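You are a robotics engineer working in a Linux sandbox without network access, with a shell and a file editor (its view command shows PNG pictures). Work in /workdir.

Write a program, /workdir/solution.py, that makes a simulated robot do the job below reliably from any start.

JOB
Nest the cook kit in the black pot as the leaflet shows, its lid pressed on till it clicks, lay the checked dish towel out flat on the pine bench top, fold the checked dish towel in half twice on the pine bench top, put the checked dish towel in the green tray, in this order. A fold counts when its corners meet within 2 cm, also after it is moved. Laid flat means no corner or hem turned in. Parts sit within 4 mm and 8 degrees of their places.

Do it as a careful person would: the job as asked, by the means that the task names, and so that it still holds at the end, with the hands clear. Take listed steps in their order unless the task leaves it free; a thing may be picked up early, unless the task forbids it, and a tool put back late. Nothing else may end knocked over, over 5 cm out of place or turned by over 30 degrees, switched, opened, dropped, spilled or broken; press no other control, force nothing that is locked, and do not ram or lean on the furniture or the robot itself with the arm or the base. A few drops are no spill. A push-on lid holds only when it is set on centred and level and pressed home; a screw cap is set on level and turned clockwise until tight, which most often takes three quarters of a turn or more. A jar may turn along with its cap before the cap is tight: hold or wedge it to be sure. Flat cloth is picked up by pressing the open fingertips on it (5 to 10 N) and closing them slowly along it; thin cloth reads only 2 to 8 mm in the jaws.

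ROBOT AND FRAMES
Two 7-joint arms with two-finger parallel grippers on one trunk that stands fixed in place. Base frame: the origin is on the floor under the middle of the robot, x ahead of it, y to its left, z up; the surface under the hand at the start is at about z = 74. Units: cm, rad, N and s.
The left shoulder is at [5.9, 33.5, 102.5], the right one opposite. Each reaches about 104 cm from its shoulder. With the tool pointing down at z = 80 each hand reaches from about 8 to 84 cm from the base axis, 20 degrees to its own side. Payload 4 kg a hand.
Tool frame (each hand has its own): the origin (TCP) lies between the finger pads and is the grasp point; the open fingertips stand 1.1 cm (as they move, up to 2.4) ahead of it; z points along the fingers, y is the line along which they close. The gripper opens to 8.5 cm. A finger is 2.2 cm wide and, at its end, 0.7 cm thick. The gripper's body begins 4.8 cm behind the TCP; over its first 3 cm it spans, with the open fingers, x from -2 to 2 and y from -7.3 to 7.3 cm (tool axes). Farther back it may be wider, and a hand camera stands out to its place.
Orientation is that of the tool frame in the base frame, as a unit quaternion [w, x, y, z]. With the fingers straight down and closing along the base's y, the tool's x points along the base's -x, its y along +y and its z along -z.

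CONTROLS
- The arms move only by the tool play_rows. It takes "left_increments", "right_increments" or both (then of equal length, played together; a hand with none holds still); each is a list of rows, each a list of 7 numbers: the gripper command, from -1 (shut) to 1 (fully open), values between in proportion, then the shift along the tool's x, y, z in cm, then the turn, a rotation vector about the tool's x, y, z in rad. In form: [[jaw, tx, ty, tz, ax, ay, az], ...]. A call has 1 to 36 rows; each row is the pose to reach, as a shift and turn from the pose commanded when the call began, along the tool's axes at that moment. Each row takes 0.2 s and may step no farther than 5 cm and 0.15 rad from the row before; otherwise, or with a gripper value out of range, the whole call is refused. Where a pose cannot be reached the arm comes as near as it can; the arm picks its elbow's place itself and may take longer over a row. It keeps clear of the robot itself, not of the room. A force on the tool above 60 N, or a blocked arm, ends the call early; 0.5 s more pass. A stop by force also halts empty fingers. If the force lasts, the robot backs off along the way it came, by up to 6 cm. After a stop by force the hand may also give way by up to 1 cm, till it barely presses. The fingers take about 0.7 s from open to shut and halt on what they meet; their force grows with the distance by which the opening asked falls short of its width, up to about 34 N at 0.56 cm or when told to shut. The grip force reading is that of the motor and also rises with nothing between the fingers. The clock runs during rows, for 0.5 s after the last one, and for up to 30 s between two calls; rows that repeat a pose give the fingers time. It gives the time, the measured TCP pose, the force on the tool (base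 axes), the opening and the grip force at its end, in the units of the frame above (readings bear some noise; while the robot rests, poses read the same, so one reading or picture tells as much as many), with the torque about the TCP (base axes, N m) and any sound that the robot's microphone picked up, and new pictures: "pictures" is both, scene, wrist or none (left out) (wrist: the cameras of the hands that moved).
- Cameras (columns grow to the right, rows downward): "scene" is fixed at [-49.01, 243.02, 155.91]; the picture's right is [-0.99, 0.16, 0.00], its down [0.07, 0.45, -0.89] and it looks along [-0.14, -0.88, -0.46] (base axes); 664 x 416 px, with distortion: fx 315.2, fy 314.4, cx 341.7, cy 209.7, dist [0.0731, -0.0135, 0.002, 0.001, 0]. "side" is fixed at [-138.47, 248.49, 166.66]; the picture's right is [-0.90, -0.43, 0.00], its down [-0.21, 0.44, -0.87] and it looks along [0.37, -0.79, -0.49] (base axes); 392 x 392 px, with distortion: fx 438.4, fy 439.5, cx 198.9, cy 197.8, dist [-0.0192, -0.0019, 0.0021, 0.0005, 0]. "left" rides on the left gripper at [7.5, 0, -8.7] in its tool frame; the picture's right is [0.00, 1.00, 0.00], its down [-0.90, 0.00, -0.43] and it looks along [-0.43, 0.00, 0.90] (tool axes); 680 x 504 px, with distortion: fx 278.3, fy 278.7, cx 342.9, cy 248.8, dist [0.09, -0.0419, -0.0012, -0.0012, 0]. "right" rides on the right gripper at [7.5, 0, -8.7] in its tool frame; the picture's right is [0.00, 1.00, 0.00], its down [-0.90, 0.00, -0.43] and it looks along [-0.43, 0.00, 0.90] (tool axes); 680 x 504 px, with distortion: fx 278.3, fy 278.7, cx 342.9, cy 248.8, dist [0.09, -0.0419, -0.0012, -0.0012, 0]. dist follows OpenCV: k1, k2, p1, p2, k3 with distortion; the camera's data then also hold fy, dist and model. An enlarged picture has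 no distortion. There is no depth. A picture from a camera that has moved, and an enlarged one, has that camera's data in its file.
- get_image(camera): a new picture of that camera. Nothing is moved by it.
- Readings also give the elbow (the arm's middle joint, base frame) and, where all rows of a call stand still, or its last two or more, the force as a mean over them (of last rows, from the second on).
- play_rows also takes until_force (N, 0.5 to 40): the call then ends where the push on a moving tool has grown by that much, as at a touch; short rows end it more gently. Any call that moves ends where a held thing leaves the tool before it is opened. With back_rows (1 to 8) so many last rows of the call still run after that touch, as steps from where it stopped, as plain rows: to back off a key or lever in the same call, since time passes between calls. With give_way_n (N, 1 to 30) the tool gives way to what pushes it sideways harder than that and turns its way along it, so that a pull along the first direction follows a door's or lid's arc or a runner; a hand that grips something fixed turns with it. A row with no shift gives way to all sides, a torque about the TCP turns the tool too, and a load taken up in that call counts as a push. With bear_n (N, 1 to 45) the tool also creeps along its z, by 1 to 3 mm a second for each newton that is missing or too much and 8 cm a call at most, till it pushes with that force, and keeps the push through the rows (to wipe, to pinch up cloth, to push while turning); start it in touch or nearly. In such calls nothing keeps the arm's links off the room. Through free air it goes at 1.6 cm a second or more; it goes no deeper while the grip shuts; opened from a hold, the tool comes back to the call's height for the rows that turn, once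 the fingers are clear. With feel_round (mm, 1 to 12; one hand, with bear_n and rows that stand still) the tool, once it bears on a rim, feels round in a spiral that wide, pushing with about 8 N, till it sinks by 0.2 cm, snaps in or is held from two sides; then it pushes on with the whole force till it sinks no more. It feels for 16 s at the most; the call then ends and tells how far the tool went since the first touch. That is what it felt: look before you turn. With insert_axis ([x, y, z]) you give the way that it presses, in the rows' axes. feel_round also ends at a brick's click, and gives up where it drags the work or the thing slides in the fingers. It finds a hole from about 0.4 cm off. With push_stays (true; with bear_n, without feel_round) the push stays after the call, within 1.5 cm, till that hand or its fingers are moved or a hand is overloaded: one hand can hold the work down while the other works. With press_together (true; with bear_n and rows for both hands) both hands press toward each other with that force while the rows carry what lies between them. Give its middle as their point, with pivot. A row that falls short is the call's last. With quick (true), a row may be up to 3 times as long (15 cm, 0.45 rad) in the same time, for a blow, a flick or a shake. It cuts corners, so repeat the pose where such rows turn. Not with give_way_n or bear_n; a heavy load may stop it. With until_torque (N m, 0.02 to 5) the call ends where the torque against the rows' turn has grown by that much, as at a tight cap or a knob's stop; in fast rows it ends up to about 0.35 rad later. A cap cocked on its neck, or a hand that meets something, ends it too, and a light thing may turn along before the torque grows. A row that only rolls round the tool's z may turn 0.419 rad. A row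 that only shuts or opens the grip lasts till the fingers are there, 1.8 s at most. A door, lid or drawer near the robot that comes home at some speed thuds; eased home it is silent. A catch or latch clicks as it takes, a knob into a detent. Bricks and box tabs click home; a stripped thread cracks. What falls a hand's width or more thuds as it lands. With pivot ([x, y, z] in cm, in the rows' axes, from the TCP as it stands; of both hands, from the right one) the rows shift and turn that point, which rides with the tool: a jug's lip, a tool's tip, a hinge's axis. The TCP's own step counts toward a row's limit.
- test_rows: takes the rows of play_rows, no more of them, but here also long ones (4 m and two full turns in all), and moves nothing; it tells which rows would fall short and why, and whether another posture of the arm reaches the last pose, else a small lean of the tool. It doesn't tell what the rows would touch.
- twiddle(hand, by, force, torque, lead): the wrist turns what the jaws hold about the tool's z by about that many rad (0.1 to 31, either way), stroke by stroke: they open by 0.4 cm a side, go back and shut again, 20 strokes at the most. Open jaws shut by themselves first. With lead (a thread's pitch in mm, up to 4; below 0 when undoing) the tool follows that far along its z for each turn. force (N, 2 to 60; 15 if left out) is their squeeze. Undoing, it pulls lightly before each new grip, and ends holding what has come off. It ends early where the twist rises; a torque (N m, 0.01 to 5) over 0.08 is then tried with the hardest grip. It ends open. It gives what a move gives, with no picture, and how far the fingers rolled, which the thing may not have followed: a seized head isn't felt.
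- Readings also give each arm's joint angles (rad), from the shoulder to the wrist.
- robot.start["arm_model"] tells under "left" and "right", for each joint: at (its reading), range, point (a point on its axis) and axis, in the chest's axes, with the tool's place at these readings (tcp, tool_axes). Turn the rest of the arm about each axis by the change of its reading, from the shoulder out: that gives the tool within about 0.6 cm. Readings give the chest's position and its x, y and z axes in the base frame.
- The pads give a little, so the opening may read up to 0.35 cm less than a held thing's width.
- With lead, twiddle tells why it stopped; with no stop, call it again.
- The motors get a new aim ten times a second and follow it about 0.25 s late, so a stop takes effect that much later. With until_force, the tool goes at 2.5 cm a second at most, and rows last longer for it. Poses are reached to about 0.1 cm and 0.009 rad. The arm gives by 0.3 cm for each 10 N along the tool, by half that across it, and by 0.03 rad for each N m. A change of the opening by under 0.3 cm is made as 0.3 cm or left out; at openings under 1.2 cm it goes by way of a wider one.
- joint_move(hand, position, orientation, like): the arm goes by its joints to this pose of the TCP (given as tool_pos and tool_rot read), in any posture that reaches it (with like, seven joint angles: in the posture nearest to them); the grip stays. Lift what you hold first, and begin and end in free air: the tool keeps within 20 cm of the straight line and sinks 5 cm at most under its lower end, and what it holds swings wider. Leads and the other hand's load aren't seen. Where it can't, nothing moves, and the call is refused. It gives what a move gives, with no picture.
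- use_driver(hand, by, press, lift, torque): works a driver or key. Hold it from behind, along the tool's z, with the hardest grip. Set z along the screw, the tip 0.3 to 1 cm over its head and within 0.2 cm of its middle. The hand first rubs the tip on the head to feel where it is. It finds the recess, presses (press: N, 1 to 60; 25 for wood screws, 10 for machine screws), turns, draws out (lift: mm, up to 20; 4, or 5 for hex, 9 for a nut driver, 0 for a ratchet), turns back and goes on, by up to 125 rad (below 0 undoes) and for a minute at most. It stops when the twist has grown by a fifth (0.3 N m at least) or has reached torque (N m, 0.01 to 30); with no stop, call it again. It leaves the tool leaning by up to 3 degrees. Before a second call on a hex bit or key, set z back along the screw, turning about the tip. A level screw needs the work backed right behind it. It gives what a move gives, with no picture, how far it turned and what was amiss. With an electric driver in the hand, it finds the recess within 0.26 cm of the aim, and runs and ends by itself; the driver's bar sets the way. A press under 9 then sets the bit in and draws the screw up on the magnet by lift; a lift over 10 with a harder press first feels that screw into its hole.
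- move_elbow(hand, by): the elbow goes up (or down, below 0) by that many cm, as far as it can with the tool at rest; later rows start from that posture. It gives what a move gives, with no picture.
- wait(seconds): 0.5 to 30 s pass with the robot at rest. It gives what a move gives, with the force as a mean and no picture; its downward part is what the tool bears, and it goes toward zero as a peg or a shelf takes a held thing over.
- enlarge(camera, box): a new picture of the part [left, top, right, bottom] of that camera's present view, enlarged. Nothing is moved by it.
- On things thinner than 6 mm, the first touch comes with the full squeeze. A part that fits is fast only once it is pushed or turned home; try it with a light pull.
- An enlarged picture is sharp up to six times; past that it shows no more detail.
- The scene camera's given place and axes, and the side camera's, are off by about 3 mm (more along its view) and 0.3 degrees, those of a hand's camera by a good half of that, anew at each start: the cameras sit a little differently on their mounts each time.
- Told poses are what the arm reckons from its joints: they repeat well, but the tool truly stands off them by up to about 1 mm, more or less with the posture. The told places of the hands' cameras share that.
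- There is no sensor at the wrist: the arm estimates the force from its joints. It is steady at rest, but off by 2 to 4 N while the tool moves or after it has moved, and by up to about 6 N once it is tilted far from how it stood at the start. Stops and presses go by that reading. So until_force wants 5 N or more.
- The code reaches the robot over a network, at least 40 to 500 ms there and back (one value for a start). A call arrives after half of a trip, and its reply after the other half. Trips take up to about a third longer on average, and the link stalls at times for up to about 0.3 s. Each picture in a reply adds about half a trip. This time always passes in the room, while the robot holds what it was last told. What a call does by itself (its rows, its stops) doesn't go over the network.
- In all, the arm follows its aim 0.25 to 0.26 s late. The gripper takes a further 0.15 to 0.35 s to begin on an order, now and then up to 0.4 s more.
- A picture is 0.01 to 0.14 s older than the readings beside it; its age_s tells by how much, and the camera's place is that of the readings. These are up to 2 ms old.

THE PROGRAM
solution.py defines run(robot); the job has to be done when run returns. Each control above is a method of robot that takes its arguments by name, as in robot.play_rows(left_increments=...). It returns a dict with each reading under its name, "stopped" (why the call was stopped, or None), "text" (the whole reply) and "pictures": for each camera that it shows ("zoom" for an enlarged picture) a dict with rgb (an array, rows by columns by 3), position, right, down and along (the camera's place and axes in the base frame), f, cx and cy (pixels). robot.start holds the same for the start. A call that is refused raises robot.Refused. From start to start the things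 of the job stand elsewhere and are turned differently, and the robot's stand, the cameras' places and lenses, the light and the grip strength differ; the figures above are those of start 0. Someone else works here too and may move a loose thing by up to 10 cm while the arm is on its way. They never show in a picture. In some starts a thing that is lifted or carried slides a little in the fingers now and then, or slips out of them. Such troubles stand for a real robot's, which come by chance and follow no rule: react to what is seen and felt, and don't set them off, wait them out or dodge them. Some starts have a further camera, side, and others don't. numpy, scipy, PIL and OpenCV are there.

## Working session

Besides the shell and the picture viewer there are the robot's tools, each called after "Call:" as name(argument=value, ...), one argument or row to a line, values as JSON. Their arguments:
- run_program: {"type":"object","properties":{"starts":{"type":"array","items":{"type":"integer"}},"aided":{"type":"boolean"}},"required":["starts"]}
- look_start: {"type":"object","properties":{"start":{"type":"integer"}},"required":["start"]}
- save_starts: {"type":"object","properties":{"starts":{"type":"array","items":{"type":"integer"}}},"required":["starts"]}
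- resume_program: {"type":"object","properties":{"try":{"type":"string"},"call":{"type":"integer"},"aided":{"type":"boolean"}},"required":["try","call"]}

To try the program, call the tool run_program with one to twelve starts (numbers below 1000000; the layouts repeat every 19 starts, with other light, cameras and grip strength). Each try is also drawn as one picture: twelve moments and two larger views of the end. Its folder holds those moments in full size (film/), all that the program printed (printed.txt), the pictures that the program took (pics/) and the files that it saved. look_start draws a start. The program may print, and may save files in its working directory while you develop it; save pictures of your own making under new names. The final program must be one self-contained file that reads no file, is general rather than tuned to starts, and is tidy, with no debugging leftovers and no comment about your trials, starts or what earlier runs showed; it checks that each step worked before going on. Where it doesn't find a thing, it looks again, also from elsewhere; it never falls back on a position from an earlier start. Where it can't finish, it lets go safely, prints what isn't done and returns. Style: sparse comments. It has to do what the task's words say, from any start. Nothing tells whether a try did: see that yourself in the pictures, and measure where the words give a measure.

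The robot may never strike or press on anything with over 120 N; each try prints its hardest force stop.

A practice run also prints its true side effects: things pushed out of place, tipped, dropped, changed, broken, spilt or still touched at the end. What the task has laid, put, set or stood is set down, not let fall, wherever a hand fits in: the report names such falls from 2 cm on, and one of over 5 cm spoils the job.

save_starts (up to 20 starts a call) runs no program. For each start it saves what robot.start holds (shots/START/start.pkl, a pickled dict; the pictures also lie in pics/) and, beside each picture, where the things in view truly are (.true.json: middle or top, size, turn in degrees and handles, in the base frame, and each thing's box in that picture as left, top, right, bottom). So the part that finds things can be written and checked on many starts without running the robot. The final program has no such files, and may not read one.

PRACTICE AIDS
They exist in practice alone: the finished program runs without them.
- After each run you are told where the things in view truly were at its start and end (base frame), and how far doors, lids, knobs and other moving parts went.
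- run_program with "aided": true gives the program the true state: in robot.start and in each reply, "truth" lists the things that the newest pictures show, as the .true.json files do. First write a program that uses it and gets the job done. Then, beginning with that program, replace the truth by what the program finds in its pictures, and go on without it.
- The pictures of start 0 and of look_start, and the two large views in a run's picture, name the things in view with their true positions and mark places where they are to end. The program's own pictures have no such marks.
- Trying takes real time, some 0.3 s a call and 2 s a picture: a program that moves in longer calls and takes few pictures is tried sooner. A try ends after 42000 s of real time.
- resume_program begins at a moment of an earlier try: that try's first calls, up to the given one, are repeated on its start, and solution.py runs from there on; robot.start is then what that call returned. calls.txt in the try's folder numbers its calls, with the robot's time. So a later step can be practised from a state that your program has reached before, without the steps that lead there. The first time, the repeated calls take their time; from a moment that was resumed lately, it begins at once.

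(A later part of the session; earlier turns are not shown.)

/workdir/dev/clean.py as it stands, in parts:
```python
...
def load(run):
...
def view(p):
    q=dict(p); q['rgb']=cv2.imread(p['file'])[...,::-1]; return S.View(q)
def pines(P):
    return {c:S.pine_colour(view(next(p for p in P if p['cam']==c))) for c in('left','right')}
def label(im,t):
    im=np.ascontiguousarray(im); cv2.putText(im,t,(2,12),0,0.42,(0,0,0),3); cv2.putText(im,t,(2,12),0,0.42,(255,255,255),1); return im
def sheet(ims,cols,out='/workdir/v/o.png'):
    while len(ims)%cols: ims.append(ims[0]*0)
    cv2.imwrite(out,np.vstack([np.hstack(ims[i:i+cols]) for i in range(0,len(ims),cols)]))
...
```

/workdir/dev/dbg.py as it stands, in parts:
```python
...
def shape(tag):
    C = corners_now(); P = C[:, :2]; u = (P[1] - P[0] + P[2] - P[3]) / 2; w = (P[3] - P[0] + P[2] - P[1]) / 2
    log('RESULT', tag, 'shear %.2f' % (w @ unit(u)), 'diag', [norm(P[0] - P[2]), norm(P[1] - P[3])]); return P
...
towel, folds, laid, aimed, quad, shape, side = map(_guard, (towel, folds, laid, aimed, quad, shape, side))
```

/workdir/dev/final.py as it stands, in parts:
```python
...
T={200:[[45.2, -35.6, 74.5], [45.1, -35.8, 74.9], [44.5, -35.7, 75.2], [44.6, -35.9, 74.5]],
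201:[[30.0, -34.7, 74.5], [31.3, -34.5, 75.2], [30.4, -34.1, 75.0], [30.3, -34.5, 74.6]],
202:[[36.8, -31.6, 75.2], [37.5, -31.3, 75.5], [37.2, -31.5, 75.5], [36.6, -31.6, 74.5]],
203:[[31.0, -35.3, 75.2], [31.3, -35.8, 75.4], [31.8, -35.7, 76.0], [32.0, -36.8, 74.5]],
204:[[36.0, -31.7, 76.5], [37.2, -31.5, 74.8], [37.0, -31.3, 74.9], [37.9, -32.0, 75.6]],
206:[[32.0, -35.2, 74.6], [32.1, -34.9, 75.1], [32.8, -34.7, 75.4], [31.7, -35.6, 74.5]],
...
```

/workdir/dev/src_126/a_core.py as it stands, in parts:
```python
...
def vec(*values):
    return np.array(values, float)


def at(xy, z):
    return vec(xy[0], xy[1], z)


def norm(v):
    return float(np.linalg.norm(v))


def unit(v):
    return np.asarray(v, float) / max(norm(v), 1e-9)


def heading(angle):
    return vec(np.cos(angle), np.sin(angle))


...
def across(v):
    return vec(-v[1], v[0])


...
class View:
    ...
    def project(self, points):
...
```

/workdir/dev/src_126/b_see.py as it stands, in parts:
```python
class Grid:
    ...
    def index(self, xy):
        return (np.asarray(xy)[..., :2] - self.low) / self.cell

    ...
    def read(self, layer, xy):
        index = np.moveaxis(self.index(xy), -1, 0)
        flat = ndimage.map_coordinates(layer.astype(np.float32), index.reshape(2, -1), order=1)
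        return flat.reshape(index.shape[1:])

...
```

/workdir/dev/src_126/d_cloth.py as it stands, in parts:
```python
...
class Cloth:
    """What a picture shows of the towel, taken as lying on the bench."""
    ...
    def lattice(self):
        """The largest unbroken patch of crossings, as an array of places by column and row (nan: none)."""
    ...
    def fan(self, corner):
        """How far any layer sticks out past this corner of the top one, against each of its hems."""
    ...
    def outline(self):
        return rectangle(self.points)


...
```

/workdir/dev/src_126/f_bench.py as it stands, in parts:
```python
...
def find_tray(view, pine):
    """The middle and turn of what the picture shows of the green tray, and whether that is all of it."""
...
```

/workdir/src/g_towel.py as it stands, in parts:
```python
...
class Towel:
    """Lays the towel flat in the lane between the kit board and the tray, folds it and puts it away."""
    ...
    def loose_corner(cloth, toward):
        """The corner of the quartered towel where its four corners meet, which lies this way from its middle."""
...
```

View /workdir/v/o.png

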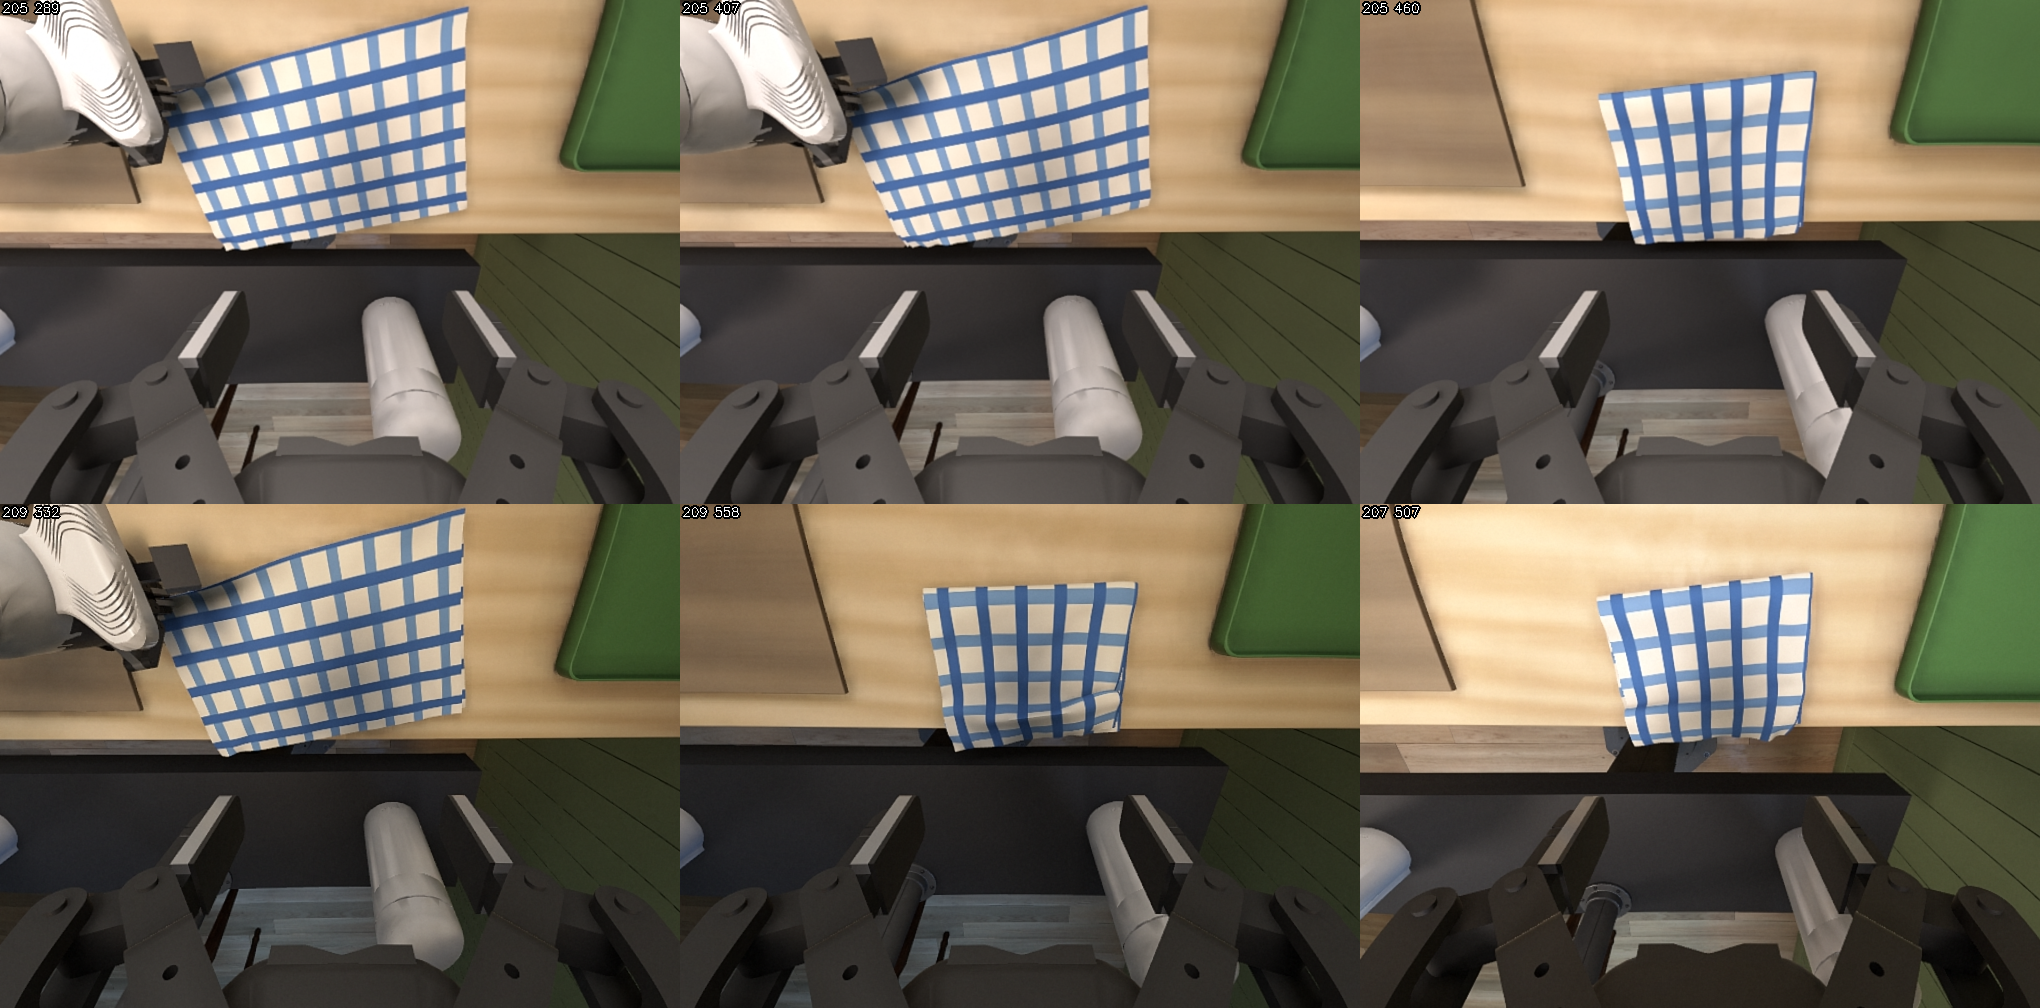

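```bash
cd /workdir && python3 - <<'E'
s=open('dev/final.py').read()
s=s[:s.index('ims=[]')]+'''H={200:(52.9,-47.9,-100),201:(40.4,-44.9,-87),202:(45.4,-42.7,-94),203:(40.3,-46.7,-95),204:(43.0,-43.7,-104),206:(43.1,-43.5,-80),207:(44.5,-40.6,-91),208:(42.1,-45.7,-85),209:(40.2,-55.9,-93),210:(47.3,-42.1,-77),211:(50.2,-48.5,-88)}
ims=[]
def crop(p,v,m,off,pts,k,txt):
    u0=(v.project(m[None])[0]-off).astype(int); im=cv2.imread(p['file'])[u0[1]:u0[1]+110,u0[0]:u0[0]+110]
    im=cv2.resize(im,None,fx=3,fy=3,interpolation=cv2.INTER_CUBIC)
    for q in (v.project(pts) if len(pts) else []): cv2.circle(im,tuple(((q-u0+.5)*3).astype(int)),2,(0,0,255),-1)
    q=v.project(S.at(k.tip,75.0)[None])[0]; cv2.circle(im,tuple(((q-u0+.5)*3).astype(int)),4,(0,255,255),1)
    return label(im,txt)
for r,c in T.items():
    P=load('127_%d'%r); pine=pines(P)['right']
    I=[i for i,p in enumerate(P) if p['cam']=='right' and abs(p['position'][2]-96)<0.4]
    p=P[I[-1]]; v=view(p); c=np.array(c)
    tray,_=S.find_tray(view(P[I[-1]-1]),pine); a=tray.turn-np.radians(H[r][2]+90)
    c[:,:2]=(c[:,:2]-H[r][:2])@np.array([S.heading(a),S.across(S.heading(a))])+tray.centre
    p0=P[I[-2]]; v0=view(p0); m=np.array(p0['position'][:2])+(-2,1.5)
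    cl=S.Cloth(v0,pine,m-12,m+12,8.5,75.0); k=S.Towel.loose_corner(cl,S.vec(-1,-1)); f0=cl.fan(k)
    ims.append(crop(p0,v0,S.at(k.tip,75),(75,75),[],k,f'{r} bench {np.round(f0,1)}'))
    m=c.mean(0)[:2]-5*S.unit([-1,1])
    cl=S.Cloth(v,pine,m-12,m+12,8.5,75.0); k=S.Towel.loose_corner(cl,S.vec(-1,1)); f=cl.fan(k)
    print(r,np.round(f0,2),np.round(k.tip-tray.centre,1),np.round(f,2),'true rel',np.round(np.column_stack([(c[:,:2]-k.tip)@np.array(k.hems).T,c[:,2]-74.4]),1).tolist())
    ims.append(crop(p,v,S.at(k.tip,75),(35,75),c,k,f'{r} tray {np.round(f,1)}'))
sheet(ims,6)
'''
open('dev/final.py','w').write(s)
E
python3 dev/final.py
```

```text
200 [0.2  0.25] [-9.9 10.8] [0.4  0.25] true rel [[0.2, 0.1, 0.1], [0.1, 0.3, 0.5], [-0.5, 0.3, 0.8], [-0.3, 0.5, 0.1]]
201 [0.4  0.65] [-8.7 10.9] [1.15 0.55] true rel [[-1.2, 0.2, 0.1], [0.1, 0.0, 0.8], [-0.8, -0.4, 0.6], [-0.9, 0.0, 0.2]]
202 [0.45 0.3 ] [-9.2 11.1] [0.5  0.25] true rel [[-0.2, 0.6, 0.8], [0.5, 0.3, 1.1], [0.2, 0.5, 1.1], [-0.4, 0.6, 0.1]]
203 [0.95 0.35] [-9.1 10.8] [1.3 0.3] true rel [[-1.1, 0.3, 0.8], [-0.7, 0.7, 1.0], [-0.3, 0.6, 1.6], [0.1, 1.7, 0.1]]
204 [0.25 0.05] [-11.3  12. ] [-1.5  -0.95] true rel [[2.2, 2.2, 2.1], [3.1, 1.8, 0.4], [2.8, 1.6, 0.5], [4.0, 2.2, 1.2]]
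206 [0.   0.15] [-9.  10.9] [0.75 0.2 ] true rel [[-0.5, 0.8, 0.2], [-0.3, 0.6, 0.7], [0.4, 0.4, 1.0], [-0.8, 1.2, 0.1]]
207 [0.55 0.45] [-9.2 10.7] [0.95 0.45] true rel [[-0.6, 0.1, 0.4], [-0.4, 0.0, 1.0], [0.0, -0.1, 1.2], [0.8, 1.7, 0.1]]
208 [0.4  0.15] [-8.9 10.8] [1.  0.4] true rel [[-0.8, -0.2, 0.5], [-0.3, 0.0, 0.7], [0.1, 0.2, 0.8], [-0.9, 0.4, 0.1]]
209 [0.3 0.2] [-9.4 10.3] [ 0.15 -0.05] true rel [[-0.1, 0.3, 0.4], [1.9, 0.3, 0.1], [1.4, 0.3, 0.3], [1.7, 0.4, 0.5]]
210 [0.45 0.  ] [-9.5 10.8] [0.7 0.6] true rel [[-0.6, 0.7, 1.2], [0.2, -0.3, 1.0], [-0.4, 0.0, 0.1], [0.3, 0.1, 1.3]]
211 [0.3 0.5] [-8.8 11. ] [0.85 0.45] true rel [[-0.5, 0.0, 0.4], [0.2, 0.4, 1.2], [-0.3, -0.1, 0.7], [0.1, 0.0, 0.4]]
```

View /workdir/v/o.png

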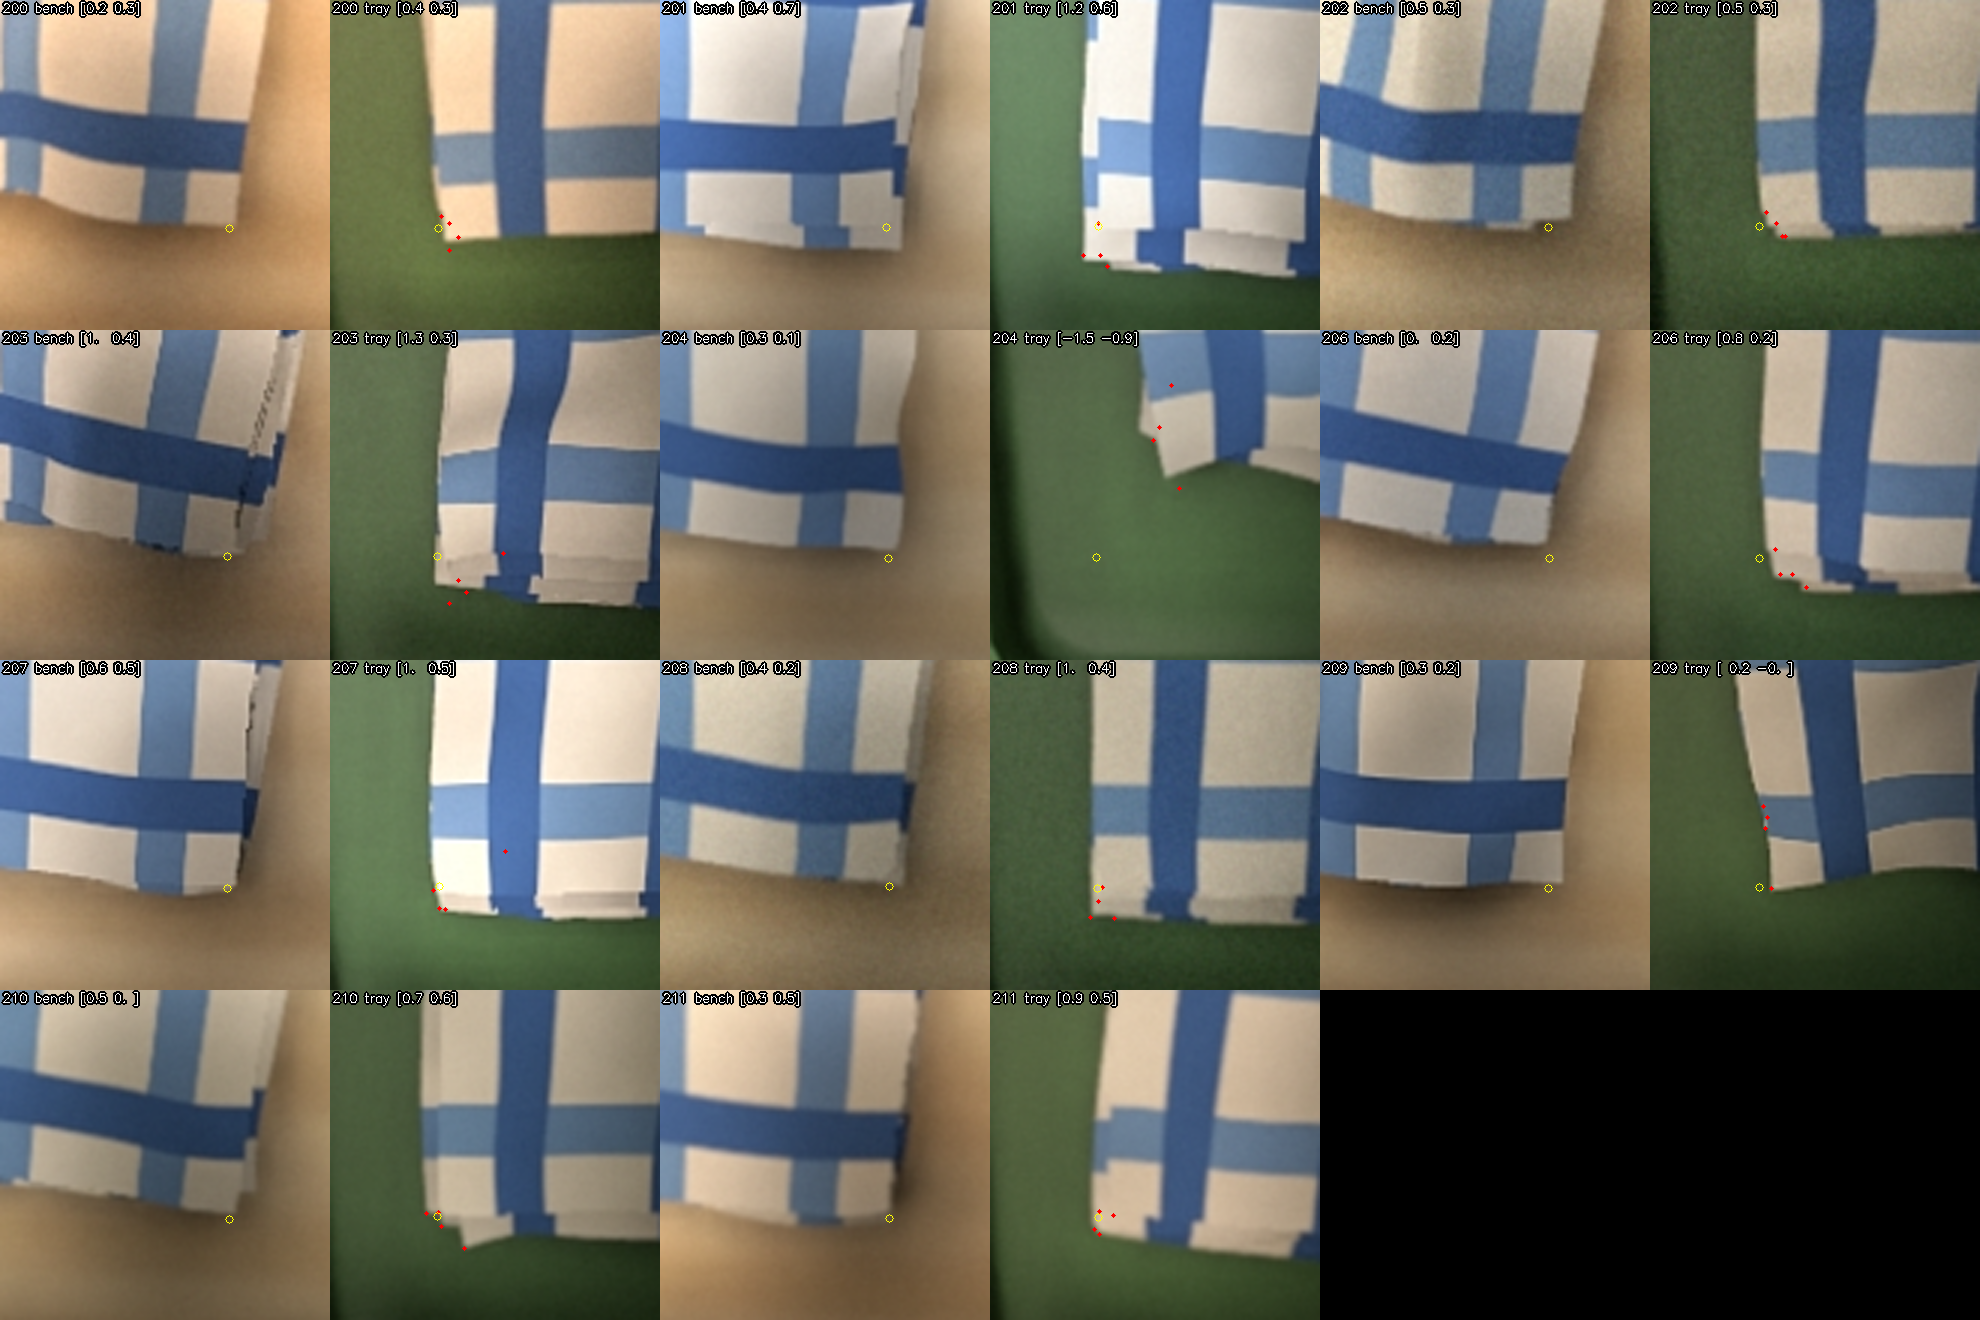

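```bash
cd /workdir && grep -H "RESULT slid\|RESULT gripped\|RESULT laid max\|RESULT stowed\|corner grip" runs/126_*/log.txt runs/119_*/log.txt | sed 's/runs.1.._start//; s/.log.txt//; s/RESULT//; s/, /,/g' | awk '/corner grip/{ if ($(NF-2)+0 <0.34) next } {print}' | cut -c1-150
```

```text
172:[402 830s p66]  slid max 0.9 [[-0.3,0.2,0.2],[0.3,0.1,-0.0],[0.3,-0.1,-0.4],[-0.2,-0.1,0.3]] at [24.3,-7.7,0.2] top 1.8
172:[405 841s p66]  corner grip 0.71 0.41 35.60 [18.31,-0.6,126.4]
172:[406 841s p66]  gripped max 1.1 [[-0.3,0.2,0.3],[0.3,0.1,-0.1],[0.3,-0.3,-0.5],[-0.1,0.1,0.3]] at [25.0,-8.2,3.0] top 3.3
172:[412 862s p66]  laid max 1.1 [[-0.3,0.1,0.3],[0.2,0.0,-0.1],[0.2,-0.3,-0.5],[-0.1,0.1,0.3]] at [36.6,-43.8,4.5] top 4.8
172:[420 871s p68]  stowed max 0.5 [[-0.2,0.1,0.2],[0.1,0.0,-0.0],[0.1,0.0,-0.2],[0.1,-0.2,0.2]] at [36.5,-42.5,1.3] top 4.2
172:[436 893s p71]  stowed max 0.5 [[-0.2,0.1,0.2],[0.1,0.0,-0.0],[0.1,0.0,-0.2],[0.1,-0.2,0.2]] at [36.5,-42.5,1.3] top 4.2
173:[436 888s p72]  slid max 3.7 [[1.1,-0.1,-1.6],[-0.8,-0.1,1.6],[-0.2,0.1,0.1],[-0.2,0.2,-0.1]] at [28.9,-7.6,-1.5] top 2.1
173:[439 900s p72]  corner grip 1.10 0.55 26.40 [19.11,-0.51,125.77]
173:[440 900s p72]  gripped max 2.7 [[1.4,-0.7,-1.1],[-0.3,0.3,0.7],[-0.7,0.2,0.3],[-0.4,0.2,0.1]] at [28.8,-8.4,2.4] top 3.1
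173:[446 919s p72]  laid max 2.6 [[1.3,-0.7,-1.1],[-0.3,0.4,0.7],[-0.6,0.2,0.3],[-0.3,0.2,0.1]] at [37.0,-44.0,3.9] top 4.6
173:[454 928s p74]  stowed max 2.0 [[1.2,-0.2,-0.5],[-0.1,0.1,1.0],[-0.3,-0.0,-0.1],[-0.7,0.2,-0.4]] at [36.6,-43.1,1.0] top 3.5
173:[470 951s p77]  stowed max 2.0 [[1.2,-0.2,-0.5],[-0.1,0.1,1.0],[-0.3,-0.0,-0.1],[-0.7,0.2,-0.4]] at [36.6,-43.1,1.0] top 3.5
174:[626 1354s p94]  slid max 1.8 [[-0.8,0.1,-0.6],[0.6,0.5,0.5],[0.1,-0.4,-0.3],[0.0,-0.0,0.4]] at [19.0,-7.6,-0.6] top 2.1
174:[629 1366s p94]  corner grip 0.77 0.41 35.80 [19.1,-0.7,126.0]
174:[630 1366s p94]  gripped max 2.1 [[-1.2,0.0,0.1],[0.9,0.3,0.1],[0.1,-0.5,-0.6],[0.1,0.2,0.4]] at [19.3,-8.1,2.8] top 3.2
174:[636 1385s p94]  laid max 2.1 [[-1.1,0.1,0.2],[1.0,0.2,0.1],[0.0,-0.5,-0.6],[0.1,0.1,0.4]] at [36.0,-42.2,4.4] top 4.8
174:[644 1393s p96]  stowed max 1.7 [[-1.0,0.0,-0.2],[0.6,0.3,0.3],[-0.1,-0.3,-0.4],[0.4,-0.1,0.4]] at [35.8,-41.0,0.9] top 2.4
175:[400 997s p66]  slid max 2.0 [[-0.6,0.2,1.0],[0.4,-0.6,-0.6],[0.3,0.2,-0.5],[-0.1,0.3,0.1]] at [24.2,-10.2,-1.5] top 2.3
175:[403 1011s p66]  corner grip 0.86 0.40 43.40 [20.3,-1.89,127.03]
175:[404 1011s p66]  gripped max 1.6 [[-0.1,0.3,0.5],[0.2,-0.6,-0.8],[-0.0,0.0,-0.1],[-0.0,0.3,0.4]] at [23.8,-10.8,2.5] top 3.0
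175:[410 1034s p66]  laid max 1.6 [[-0.2,0.3,0.5],[0.0,-0.6,-0.8],[-0.1,-0.1,-0.2],[0.2,0.3,0.3]] at [35.6,-44.0,4.0] top 4.5
175:[418 1045s p68]  stowed max 1.4 [[0.4,0.2,0.7],[-0.4,-0.4,-0.4],[-0.1,-0.1,-0.3],[0.1,0.2,-0.2]] at [35.4,-42.9,1.1] top 2.2
176:[317 621s p58]  slid max 2.1 [[-0.1,0.0,-0.6],[-0.4,0.0,0.6],[0.2,0.4,1.0],[0.1,-0.4,-0.9]] at [19.2,-8.2,-1.0] top 2.8
176:[320 632s p58]  corner grip 0.46 0.38 39.70 [20.8,-1.1,125.61]
176:[321 632s p58]  gripped max 1.2 [[-0.3,0.0,0.0],[-0.1,0.0,0.1],[0.4,0.3,0.4],[0.0,-0.4,-0.5]] at [19.1,-8.8,2.5] top 2.9
176:[327 654s p58]  laid max 1.3 [[-0.4,0.0,0.0],[-0.2,0.0,0.1],[0.5,0.2,0.4],[0.0,-0.4,-0.6]] at [35.5,-44.3,4.0] top 4.4
176:[335 662s p60]  stowed max 0.9 [[-0.3,0.2,-0.2],[-0.2,-0.1,0.2],[0.5,0.1,0.3],[0.0,-0.0,-0.3]] at [35.6,-43.2,0.8] top 3.5
176:[351 686s p63]  stowed max 0.9 [[-0.3,0.2,-0.2],[-0.2,-0.1,0.2],[0.5,0.1,0.3],[0.0,-0.0,-0.3]] at [35.6,-43.2,0.8] top 3.5
176:[570 1199s p90]  slid max 1.6 [[-0.2,-0.2,0.9],[0.2,-0.0,-0.6],[-0.1,0.4,-0.3],[0.2,-0.1,0.1]] at [19.2,-7.7,-1.2] top 2.2
176:[573 1210s p90]  corner grip 1.03 0.38 39.50 [20.31,-1.1,125.9]
176:[574 1210s p90]  gripped max 0.7 [[0.1,0.0,0.2],[0.1,-0.2,-0.4],[-0.1,0.2,0.2],[-0.1,-0.1,0.1]] at [19.2,-8.2,2.9] top 3.1
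176:[580 1231s p90]  laid max 0.7 [[0.0,0.0,0.2],[0.1,-0.2,-0.4],[-0.1,0.2,0.2],[-0.1,-0.1,0.0]] at [35.5,-43.8,4.5] top 4.7
176:[588 1240s p92]  stowed max 1.1 [[0.4,-0.3,0.3],[-0.3,0.2,-0.4],[-0.2,0.4,0.0],[0.0,-0.3,0.1]] at [35.2,-42.5,0.9] top 3.5
177:[337 680s p61]  slid max 1.8 [[-0.9,0.0,0.3],[0.3,0.3,-0.0],[0.1,-0.3,-1.0],[0.3,0.0,0.8]] at [18.8,-9.8,-0.7] top 2.2
177:[340 691s p61]  corner grip 1.09 0.41 42.60 [21.01,-1.81,126.41]
177:[341 691s p61]  gripped max 1.1 [[-0.6,0.1,0.2],[0.5,0.3,0.0],[-0.2,-0.4,-0.5],[0.5,0.1,0.2]] at [19.2,-10.5,2.8] top 3.0
177:[347 712s p61]  laid max 1.2 [[-0.5,0.1,0.3],[0.5,0.2,0.1],[-0.4,-0.4,-0.5],[0.4,0.0,0.2]] at [35.2,-43.8,4.3] top 4.6
177:[355 720s p63]  stowed max 1.5 [[-0.6,0.1,0.2],[0.3,0.1,-0.0],[-0.5,-0.1,-0.4],[0.8,-0.0,0.3]] at [35.0,-42.8,0.9] top 3.6
177:[371 744s p66]  stowed max 1.5 [[-0.6,0.1,0.2],[0.3,0.1,-0.0],[-0.5,-0.1,-0.4],[0.8,-0.0,0.3]] at [35.0,-42.8,0.9] top 3.6
178:[381 864s p65]  slid max 1.8 [[-0.1,0.3,0.9],[-0.0,-0.6,-0.6],[0.3,0.1,-0.2],[-0.0,0.1,-0.2]] at [23.8,-10.4,-0.7] top 2.1
178:[384 876s p65]  corner grip 0.98 0.40 40.60 [20.2,-1.99,127.12]
178:[385 876s p65]  gripped max 1.6 [[0.2,0.3,0.5],[-0.2,-0.6,-0.7],[0.2,0.0,-0.0],[-0.2,0.1,0.3]] at [24.2,-11.0,2.7] top 3.2
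178:[391 897s p65]  laid max 1.5 [[0.2,0.3,0.5],[-0.2,-0.5,-0.7],[0.2,0.0,-0.1],[-0.2,0.2,0.3]] at [35.6,-44.1,4.2] top 4.7
178:[399 907s p67]  stowed max 1.9 [[0.7,0.2,0.8],[-0.6,-0.3,-0.4],[0.1,0.1,-0.4],[-0.1,0.1,-0.2]] at [35.4,-43.0,1.1] top 2.5
178:[415 932s p70]  stowed max 1.9 [[0.7,0.2,0.8],[-0.6,-0.3,-0.4],[0.1,0.1,-0.4],[-0.1,0.1,-0.2]] at [35.4,-43.0,1.1] top 2.5
180:[341 647s p62]  slid max 2.6 [[-0.1,-0.1,-1.2],[-0.3,-0.0,1.4],[0.4,0.2,0.7],[0.1,-0.1,-0.8]] at [19.2,-8.1,-0.7] top 2.1
180:[344 658s p62]  corner grip 1.08 0.43 33.80 [19.99,-1.1,126.02]
180:[345 658s p62]  gripped max 1.2 [[-0.4,-0.2,-0.4],[0.0,0.2,0.3],[0.6,0.2,0.1],[-0.2,-0.1,-0.2]] at [19.3,-8.5,2.7] top 3.1
180:[351 677s p62]  laid max 1.3 [[-0.4,-0.2,-0.4],[-0.0,0.2,0.3],[0.7,0.2,0.1],[-0.2,-0.1,-0.1]] at [35.4,-44.0,4.2] top 4.5
180:[359 685s p64]  stowed max 2.2 [[-0.9,0.1,-0.5],[0.5,-0.1,0.7],[1.2,-0.1,0.1],[-0.7,0.0,-0.3]] at [35.0,-43.1,1.0] top 3.7
180:[375 705s p67]  stowed max 2.2 [[-0.9,0.1,-0.5],[0.5,-0.1,0.7],[1.2,-0.1,0.1],[-0.7,0.0,-0.3]] at [35.0,-43.1,1.0] top 3.7
182:[438 1042s p70]  slid max 1.1 [[-0.2,-0.1,-0.5],[-0.1,-0.3,0.5],[0.1,0.1,0.5],[0.1,0.2,-0.3]] at [19.1,-7.9,-0.4] top 2.0
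182:[441 1055s p70]  corner grip 0.86 0.40 36.90 [20.7,-1.18,125.82]
182:[442 1055s p70]  gripped max 0.5 [[-0.1,-0.1,-0.3],[-0.2,-0.1,0.1],[0.1,0.1,0.1],[0.2,0.2,0.0]] at [19.6,-8.5,2.9] top 3.0
182:[448 1078s p70]  laid max 0.5 [[-0.1,-0.1,-0.2],[-0.2,-0.1,0.1],[0.1,0.0,0.2],[0.2,0.1,0.1]] at [36.2,-44.0,4.3] top 4.5
182:[456 1088s p72]  stowed max 1.1 [[-0.6,0.1,-0.1],[0.3,-0.4,0.3],[0.2,0.0,0.1],[0.0,0.2,-0.2]] at [35.8,-42.7,1.2] top 2.6
160:[447 1087s p71]  slid max 1.3 [[-0.3,0.1,-0.3],[0.2,0.1,0.3],[-0.1,0.2,0.6],[0.4,-0.2,-0.5]] at [19.0,-7.6,-0.2] top 1.6
160:[450 1100s p71]  corner grip 0.70 0.40 38.50 [18.6,-0.59,126.2]
160:[451 1100s p71]  gripped max 1.2 [[-0.5,0.1,0.1],[0.2,0.1,0.1],[0.0,0.3,0.4],[0.2,-0.4,-0.5]] at [19.6,-8.2,2.7] top 3.1
160:[459 1124s p72]  laid max 1.2 [[-0.4,0.0,0.1],[0.2,0.0,0.1],[0.0,0.2,0.4],[0.2,-0.4,-0.6]] at [35.5,-41.8,4.3] top 4.7
160:[467 1135s p74]  stowed max 1.1 [[-0.5,0.2,-0.2],[0.2,-0.1,0.1],[0.3,-0.0,0.5],[0.0,0.1,-0.5]] at [34.8,-40.4,1.0] top 2.6
161:[323 632s p59]  slid max 2.3 [[0.0,-0.5,-1.1],[0.1,0.4,1.0],[-0.5,0.2,-0.1],[0.2,-0.2,0.1]] at [18.8,-7.7,-0.7] top 2.2
161:[326 643s p59]  corner grip 1.01 0.40 37.90 [20.53,-0.89,125.59]
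161:[327 643s p59]  gripped max 1.8 [[-0.2,-0.6,-0.7],[0.5,0.5,0.6],[-0.5,0.2,0.3],[0.4,-0.1,-0.2]] at [19.0,-8.3,2.5] top 3.1
161:[335 664s p60]  laid max 1.8 [[-0.3,-0.5,-0.7],[0.5,0.4,0.6],[-0.5,0.2,0.3],[0.3,-0.1,-0.2]] at [34.7,-43.3,3.9] top 4.5
161:[343 672s p62]  stowed max 1.8 [[-0.4,-0.6,-0.2],[0.8,0.5,0.5],[-0.5,0.1,-0.0],[0.1,-0.2,-0.2]] at [34.0,-42.8,0.8] top 3.9
161:[355 687s p65]  stowed max 1.8 [[-0.4,-0.6,-0.2],[0.8,0.5,0.5],[-0.5,0.1,-0.0],[0.1,-0.2,-0.2]] at [34.0,-42.8,0.8] top 3.9
162:[519 1143s p83]  slid max 2.2 [[0.4,0.4,0.3],[-0.1,-0.0,0.0],[-0.1,-0.5,-1.2],[-0.0,0.2,0.8]] at [29.2,-8.8,-0.3] top 2.1
162:[522 1155s p83]  corner grip 1.04 0.47 19.80 [19.48,-0.69,125.9]
162:[523 1155s p83]  gripped max 1.9 [[0.3,0.4,0.3],[-0.0,-0.1,-0.2],[-0.4,-0.7,-0.8],[0.2,0.5,0.6]] at [29.3,-9.2,2.7] top 3.3
162:[531 1175s p84]  laid max 1.9 [[0.4,0.4,0.4],[-0.0,-0.1,-0.2],[-0.4,-0.6,-0.8],[0.2,0.5,0.7]] at [36.9,-43.4,4.0] top 5.9
162:[539 1184s p86]  stowed max 2.4 [[0.8,0.1,-0.2],[-0.5,0.1,0.1],[-1.0,-0.5,-0.5],[0.9,0.4,0.7]] at [36.2,-43.4,1.0] top 5.2
162:[551 1199s p89]  stowed max 2.4 [[0.8,0.1,-0.2],[-0.5,0.1,0.1],[-1.0,-0.5,-0.5],[0.9,0.4,0.7]] at [36.2,-43.4,1.0] top 5.2
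163:[431 918s p71]  slid max 1.6 [[-0.0,-0.2,-0.7],[0.3,-0.2,0.9],[-0.4,0.2,-0.0],[0.2,0.3,-0.1]] at [19.2,-7.8,-0.4] top 2.1
163:[434 930s p71]  corner grip 0.84 0.46 21.60 [20.71,-1.2,125.79]
163:[435 930s p71]  gripped max 1.0 [[0.1,-0.3,-0.5],[0.2,0.0,0.2],[-0.6,0.0,0.2],[0.4,0.2,0.1]] at [19.4,-8.4,2.9] top 3.1
163:[443 950s p72]  laid max 1.0 [[0.0,-0.3,-0.5],[0.2,-0.0,0.2],[-0.5,0.2,0.2],[0.3,0.2,0.1]] at [35.0,-43.2,4.3] top 4.5
163:[451 959s p74]  stowed max 1.9 [[-0.4,-0.2,-0.7],[0.5,-0.4,1.0],[-0.3,0.1,0.0],[0.0,0.3,-0.3]] at [34.7,-42.0,1.2] top 2.5
164:[334 686s p60]  slid max 2.0 [[-0.1,0.1,-0.4],[-0.4,0.2,0.3],[-0.1,-0.2,0.9],[0.5,-0.1,-1.0]] at [24.2,-7.6,-0.3] top 2.0
164:[337 698s p60]  corner grip 0.63 0.45 27.50 [18.59,-0.49,126.1]
164:[338 698s p60]  gripped max 0.9 [[-0.2,0.1,-0.0],[-0.2,0.2,0.3],[0.1,0.1,0.2],[0.1,-0.2,-0.4]] at [24.5,-8.2,2.6] top 2.9
164:[346 720s p61]  laid max 0.9 [[-0.1,0.1,-0.0],[-0.1,0.2,0.3],[0.2,-0.0,0.2],[0.2,-0.2,-0.4]] at [35.6,-43.4,4.2] top 4.5
164:[354 729s p63]  stowed max 1.2 [[-0.2,0.1,-0.3],[-0.1,0.2,0.1],[0.5,-0.2,0.6],[-0.2,-0.2,-0.4]] at [34.9,-42.2,0.9] top 2.0
164:[366 744s p66]  stowed max 1.2 [[-0.2,0.1,-0.3],[-0.1,0.2,0.1],[0.5,-0.2,0.6],[-0.2,-0.2,-0.4]] at [34.9,-42.2,0.9] top 2.0
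164:[598 1301s p93]  slid max 2.8 [[0.5,-0.3,-1.3],[0.0,0.1,1.4],[-0.5,0.1,0.1],[0.0,0.2,-0.0]] at [24.0,-7.8,-1.1] top 2.1
164:[601 1313s p93]  corner grip 0.90 0.45 27.80 [18.49,-0.58,126.32]
164:[602 1313s p93]  gripped max 1.1 [[-0.1,-0.3,-0.5],[0.4,0.2,0.3],[-0.5,0.1,0.2],[0.1,0.2,0.1]] at [24.0,-8.6,2.6] top 2.9
164:[609 1333s p94]  laid max 1.0 [[-0.1,-0.3,-0.6],[0.4,0.1,0.2],[-0.5,0.1,0.2],[0.1,0.2,0.0]] at [35.0,-43.5,4.2] top 4.5
164:[617 1342s p96]  stowed max 1.8 [[-0.4,-0.1,-0.5],[1.0,0.1,0.8],[-0.5,-0.0,0.2],[-0.1,0.1,-0.4]] at [34.2,-43.1,1.0] top 4.4
165:[480 1006s p77]  slid max 2.3 [[-0.7,0.2,-0.8],[0.4,0.7,0.8],[-0.3,0.5,0.4],[0.7,-1.4,-0.2]] at [19.5,-8.7,-0.5] top 2.0
165:[483 1017s p77]  corner grip 0.98 0.41 41.90 [20.7,-1.19,125.8]
165:[484 1017s p77]  gripped max 3.0 [[-0.9,-0.0,0.1],[0.7,0.7,0.5],[-0.4,0.6,0.8],[0.6,-1.2,-1.4]] at [19.6,-9.2,2.2] top 3.0
165:[492 1038s p78]  laid max 2.9 [[-1.0,0.1,0.1],[0.8,0.6,0.5],[-0.2,0.6,0.7],[0.5,-1.2,-1.5]] at [35.3,-43.9,3.6] top 4.4
165:[500 1046s p80]  stowed max 2.7 [[-1.4,-0.0,-0.5],[1.0,0.6,0.5],[0.1,0.6,0.4],[0.1,-1.2,-0.5]] at [34.8,-43.2,1.2] top 4.2
167:[289 656s p56]  slid max 1.1 [[0.0,0.2,0.4],[0.4,0.1,-0.3],[-0.1,-0.4,-0.5],[-0.4,0.2,0.4]] at [19.1,-10.8,-0.1] top 2.3
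167:[292 668s p56]  corner grip 1.03 0.41 37.90 [20.42,-1.59,126.52]
167:[293 668s p56]  gripped max 1.5 [[0.1,0.3,0.2],[0.4,0.0,-0.2],[-0.1,-0.6,-0.7],[-0.4,0.3,0.5]] at [19.5,-11.2,2.7] top 3.2
167:[301 691s p57]  laid max 1.6 [[0.2,0.2,0.3],[0.4,0.0,-0.1],[-0.3,-0.6,-0.7],[-0.4,0.3,0.6]] at [35.8,-43.4,4.0] top 4.6
167:[309 701s p59]  stowed max 1.5 [[0.6,0.2,0.3],[-0.0,0.1,-0.3],[-0.5,-0.6,-0.3],[0.1,0.4,0.3]] at [34.8,-43.4,0.8] top 4.5
167:[321 721s p62]  stowed max 1.5 [[0.6,0.2,0.3],[-0.0,0.1,-0.3],[-0.5,-0.6,-0.3],[0.1,0.4,0.3]] at [34.8,-43.4,0.8] top 4.5
168:[305 636s p58]  slid max 1.6 [[-0.0,0.1,-0.4],[0.1,0.3,0.6],[-0.2,0.2,0.7],[0.2,-0.5,-0.8]] at [19.1,-8.2,-0.2] top 1.6
168:[308 648s p58]  corner grip 0.93 0.40 30.70 [20.2,-1.1,125.9]
168:[309 648s p58]  gripped max 1.4 [[-0.1,0.0,-0.1],[0.2,0.3,0.2],[-0.0,0.3,0.4],[-0.0,-0.6,-0.7]] at [19.6,-8.6,2.7] top 3.1
168:[317 670s p59]  laid max 1.4 [[-0.2,0.0,0.0],[0.2,0.2,0.2],[0.0,0.3,0.5],[-0.1,-0.5,-0.7]] at [35.7,-43.2,4.2] top 4.7
168:[325 680s p61]  stowed max 1.2 [[-0.3,0.1,-0.4],[0.2,-0.0,0.3],[0.3,-0.0,0.5],[-0.2,-0.1,-0.6]] at [34.8,-42.1,1.1] top 2.0
168:[337 696s p64]  stowed max 1.2 [[-0.3,0.1,-0.4],[0.2,-0.0,0.3],[0.3,-0.0,0.5],[-0.2,-0.1,-0.6]] at [34.8,-42.1,1.1] top 2.0
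168:[554 1213s p90]  slid max 1.7 [[0.2,-0.6,-0.8],[-0.1,0.4,0.6],[-0.1,0.1,0.4],[0.1,0.0,-0.1]] at [19.0,-8.6,-0.1] top 1.9
168:[557 1225s p90]  corner grip 0.84 0.40 30.80 [20.19,-1.19,126.1]
168:[558 1225s p90]  gripped max 1.6 [[-0.1,-0.6,-0.8],[0.1,0.4,0.5],[-0.1,0.2,0.2],[0.1,0.0,-0.0]] at [19.4,-9.0,2.5] top 3.1
168:[565 1246s p91]  laid max 1.7 [[-0.1,-0.6,-0.8],[0.2,0.4,0.6],[-0.1,0.2,0.2],[0.1,0.0,-0.1]] at [35.3,-43.3,4.0] top 4.6
168:[573 1256s p93]  stowed max 1.3 [[-0.1,-0.2,-0.7],[0.1,0.1,0.5],[-0.2,-0.1,0.4],[0.0,0.2,-0.2]] at [35.0,-42.2,1.2] top 2.9
169:[513 1001s p88]  slid max 1.5 [[-0.8,-0.4,0.1],[0.5,0.4,0.1],[0.0,0.0,-0.4],[0.2,-0.0,0.3]] at [24.0,-8.0,-0.2] top 2.1
169:[516 1012s p88]  corner grip 0.73 0.40 40.80 [18.39,-0.7,126.5]
169:[517 1012s p88]  gripped max 1.7 [[-0.9,-0.2,-0.0],[0.7,0.3,0.2],[0.2,-0.1,-0.3],[0.1,0.1,0.2]] at [24.2,-8.7,2.8] top 3.2
169:[525 1031s p89]  laid max 1.7 [[-1.0,-0.1,-0.1],[0.7,0.1,0.1],[0.1,-0.2,-0.3],[0.1,0.0,0.3]] at [35.3,-43.3,4.3] top 4.6
169:[533 1040s p91]  stowed max 1.5 [[-0.7,-0.5,0.3],[0.2,0.4,-0.2],[-0.1,0.1,-0.3],[0.7,0.0,0.0]] at [34.5,-42.6,1.1] top 4.4
169:[545 1052s p94]  stowed max 1.5 [[-0.7,-0.5,0.3],[0.2,0.4,-0.2],[-0.1,0.1,-0.3],[0.7,0.0,0.0]] at [34.5,-42.6,1.1] top 4.4
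170:[453 1028s p74]  slid max 1.3 [[-0.1,0.2,0.5],[0.2,-0.6,-0.4],[0.4,0.1,-0.3],[-0.4,0.2,0.1]] at [19.4,-7.8,-0.1] top 2.2
170:[456 1040s p74]  corner grip 0.63 0.41 38.80 [19.2,-0.61,125.91]
170:[457 1040s p74]  gripped max 1.5 [[-0.1,0.2,0.4],[0.3,-0.6,-0.8],[0.2,0.0,-0.1],[-0.4,0.2,0.3]] at [19.9,-8.4,2.6] top 3.0
170:[465 1062s p75]  laid max 1.5 [[-0.1,0.2,0.5],[0.2,-0.6,-0.7],[0.3,0.0,-0.1],[-0.5,0.2,0.4]] at [35.7,-43.6,4.0] top 4.5
170:[473 1071s p77]  stowed max 1.5 [[0.4,0.4,0.6],[-0.2,-0.7,-0.3],[0.1,-0.0,-0.2],[-0.3,0.3,0.1]] at [34.8,-43.2,0.8] top 3.8
171:[578 1239s p91]  slid max 2.4 [[0.0,0.1,-0.1],[-0.4,0.0,0.6],[-0.5,0.0,0.8],[0.9,-0.2,-1.2]] at [19.3,-10.0,-0.2] top 3.0
171:[581 1250s p91]  corner grip 0.96 0.49 20.30 [20.89,-1.71,126.4]
171:[582 1250s p91]  gripped max 1.0 [[0.2,0.0,-0.2],[-0.2,0.0,0.1],[-0.2,0.1,0.4],[0.2,-0.1,-0.4]] at [19.6,-10.6,2.7] top 3.1
171:[590 1271s p92]  laid max 0.9 [[0.3,-0.1,-0.2],[-0.2,0.1,0.1],[-0.3,0.1,0.4],[0.1,-0.2,-0.4]] at [36.0,-43.3,4.2] top 4.6
171:[598 1280s p94]  stowed max 1.0 [[0.3,0.0,-0.2],[-0.2,0.0,0.2],[-0.1,0.3,0.5],[0.0,-0.3,-0.3]] at [35.0,-43.1,0.8] top 3.9
```

```bash
cd /workdir && cat > dev/final2.py <<'E'
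import sys; sys.path.insert(0,'/workdir/dev'); from clean import *
ims=[]
for r in sys.argv[1:]:
    P=load(r); pine=pines(P)['right']
    I=[i for i,p in enumerate(P) if p['cam']=='right' and abs(p['position'][2]-96)<0.4]
    e=[i for i in range(I[-1]) if abs(P[i]['position'][2]-108)<0.4][-1]
    tray,_=S.find_tray(view(P[I[-1]-1]),pine); line=r
    for i,m in ((I[-2]-1,None),(e,None),(I[-1]-1,tray.centre)):
        p=P[i]; m=np.array(p['position'][:2])-(5,0) if m is None else m
        cl=S.Cloth(view(p),pine,m-18,m+18,8.5,75.0); L=cl.lattice()
        cells=np.argwhere(np.isfinite(L[...,0])); A=np.column_stack([np.ones(len(cells)),cells]); Y=L[tuple(cells.T)]
        co=np.linalg.lstsq(A,Y,rcond=None)[0]; res=np.linalg.norm(A@co-Y,axis=1)
        line+=f' | {L.shape[:2]} n{np.isnan(L[...,0]).sum()} {np.round(cl.outline()[2]-S.SIZE/2,1)} res {res.max():.2f}'
        ims.append(label(top(p,0,0,0.15,tuple(m-16),tuple(m+16),75.0)[:212,:212],f"{r} {p['n']}"))
    print(line)
sheet(ims,9)
E
python3 dev/final2.py 127_{200,201,202,203,204,206,207,208,209,210,211}
```

```text
127_200 | (4, 5) n0 [-1.3 -0.4] res 0.50 | (4, 5) n0 [5.  3.4] res 0.55 | (4, 5) n0 [-0.8 -0.4] res 0.55
127_201 | (4, 5) n0 [-0.6 -0.1] res 0.30 | (4, 5) n0 [-0.4 -0.1] res 0.40 | (4, 5) n0 [-0.4 -0.5] res 0.18
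127_202 | (4, 5) n0 [-1.1 -0.1] res 0.63 | (4, 5) n0 [ 1.3 -0. ] res 0.50 | (4, 5) n0 [-0.7  0.1] res 0.28
127_203 | (4, 5) n0 [-0.5 -0. ] res 0.32 | (4, 5) n0 [-0.6  2.6] res 0.38 | (4, 5) n0 [-0.2  0.3] res 0.46
127_204 | (4, 5) n0 [-0.8 -0.1] res 0.40 | (4, 5) n0 [-0.6 -0. ] res 0.31 | (5, 5) n5 [-0.2  0.2] res 0.93
127_206 | (4, 5) n0 [-0.7 -0.1] res 0.68 | (4, 5) n0 [-0.6  0.1] res 0.64 | (4, 5) n0 [-0.6 -0. ] res 0.18
127_207 | (4, 5) n0 [-0.5 -0.2] res 0.27 | (4, 5) n0 [-1.2 -0.3] res 0.26 | (4, 5) n0 [-0.2 -0. ] res 0.21
127_208 | (4, 5) n0 [-0.4 -0.3] res 0.20 | (4, 5) n0 [-0.3 -0. ] res 0.27 | (4, 5) n0 [-0.2 -0.1] res 0.20
127_209 | (4, 5) n1 [-0.3 -0. ] res 0.78 | (4, 5) n0 [0.  3.3] res 0.88 | (4, 5) n0 [-1.3  0.1] res 0.53
127_210 | (4, 5) n0 [-0.6 -0.3] res 0.46 | (4, 5) n0 [ 2.9 -0.2] res 0.33 | (4, 5) n0 [-0.4  0.2] res 0.32
127_211 | (4, 5) n0 [-0.9 -0.5] res 0.33 | (4, 5) n0 [5.6 2.1] res 0.31 | (4, 5) n0 [-0.3 -0.2] res 0.33
```

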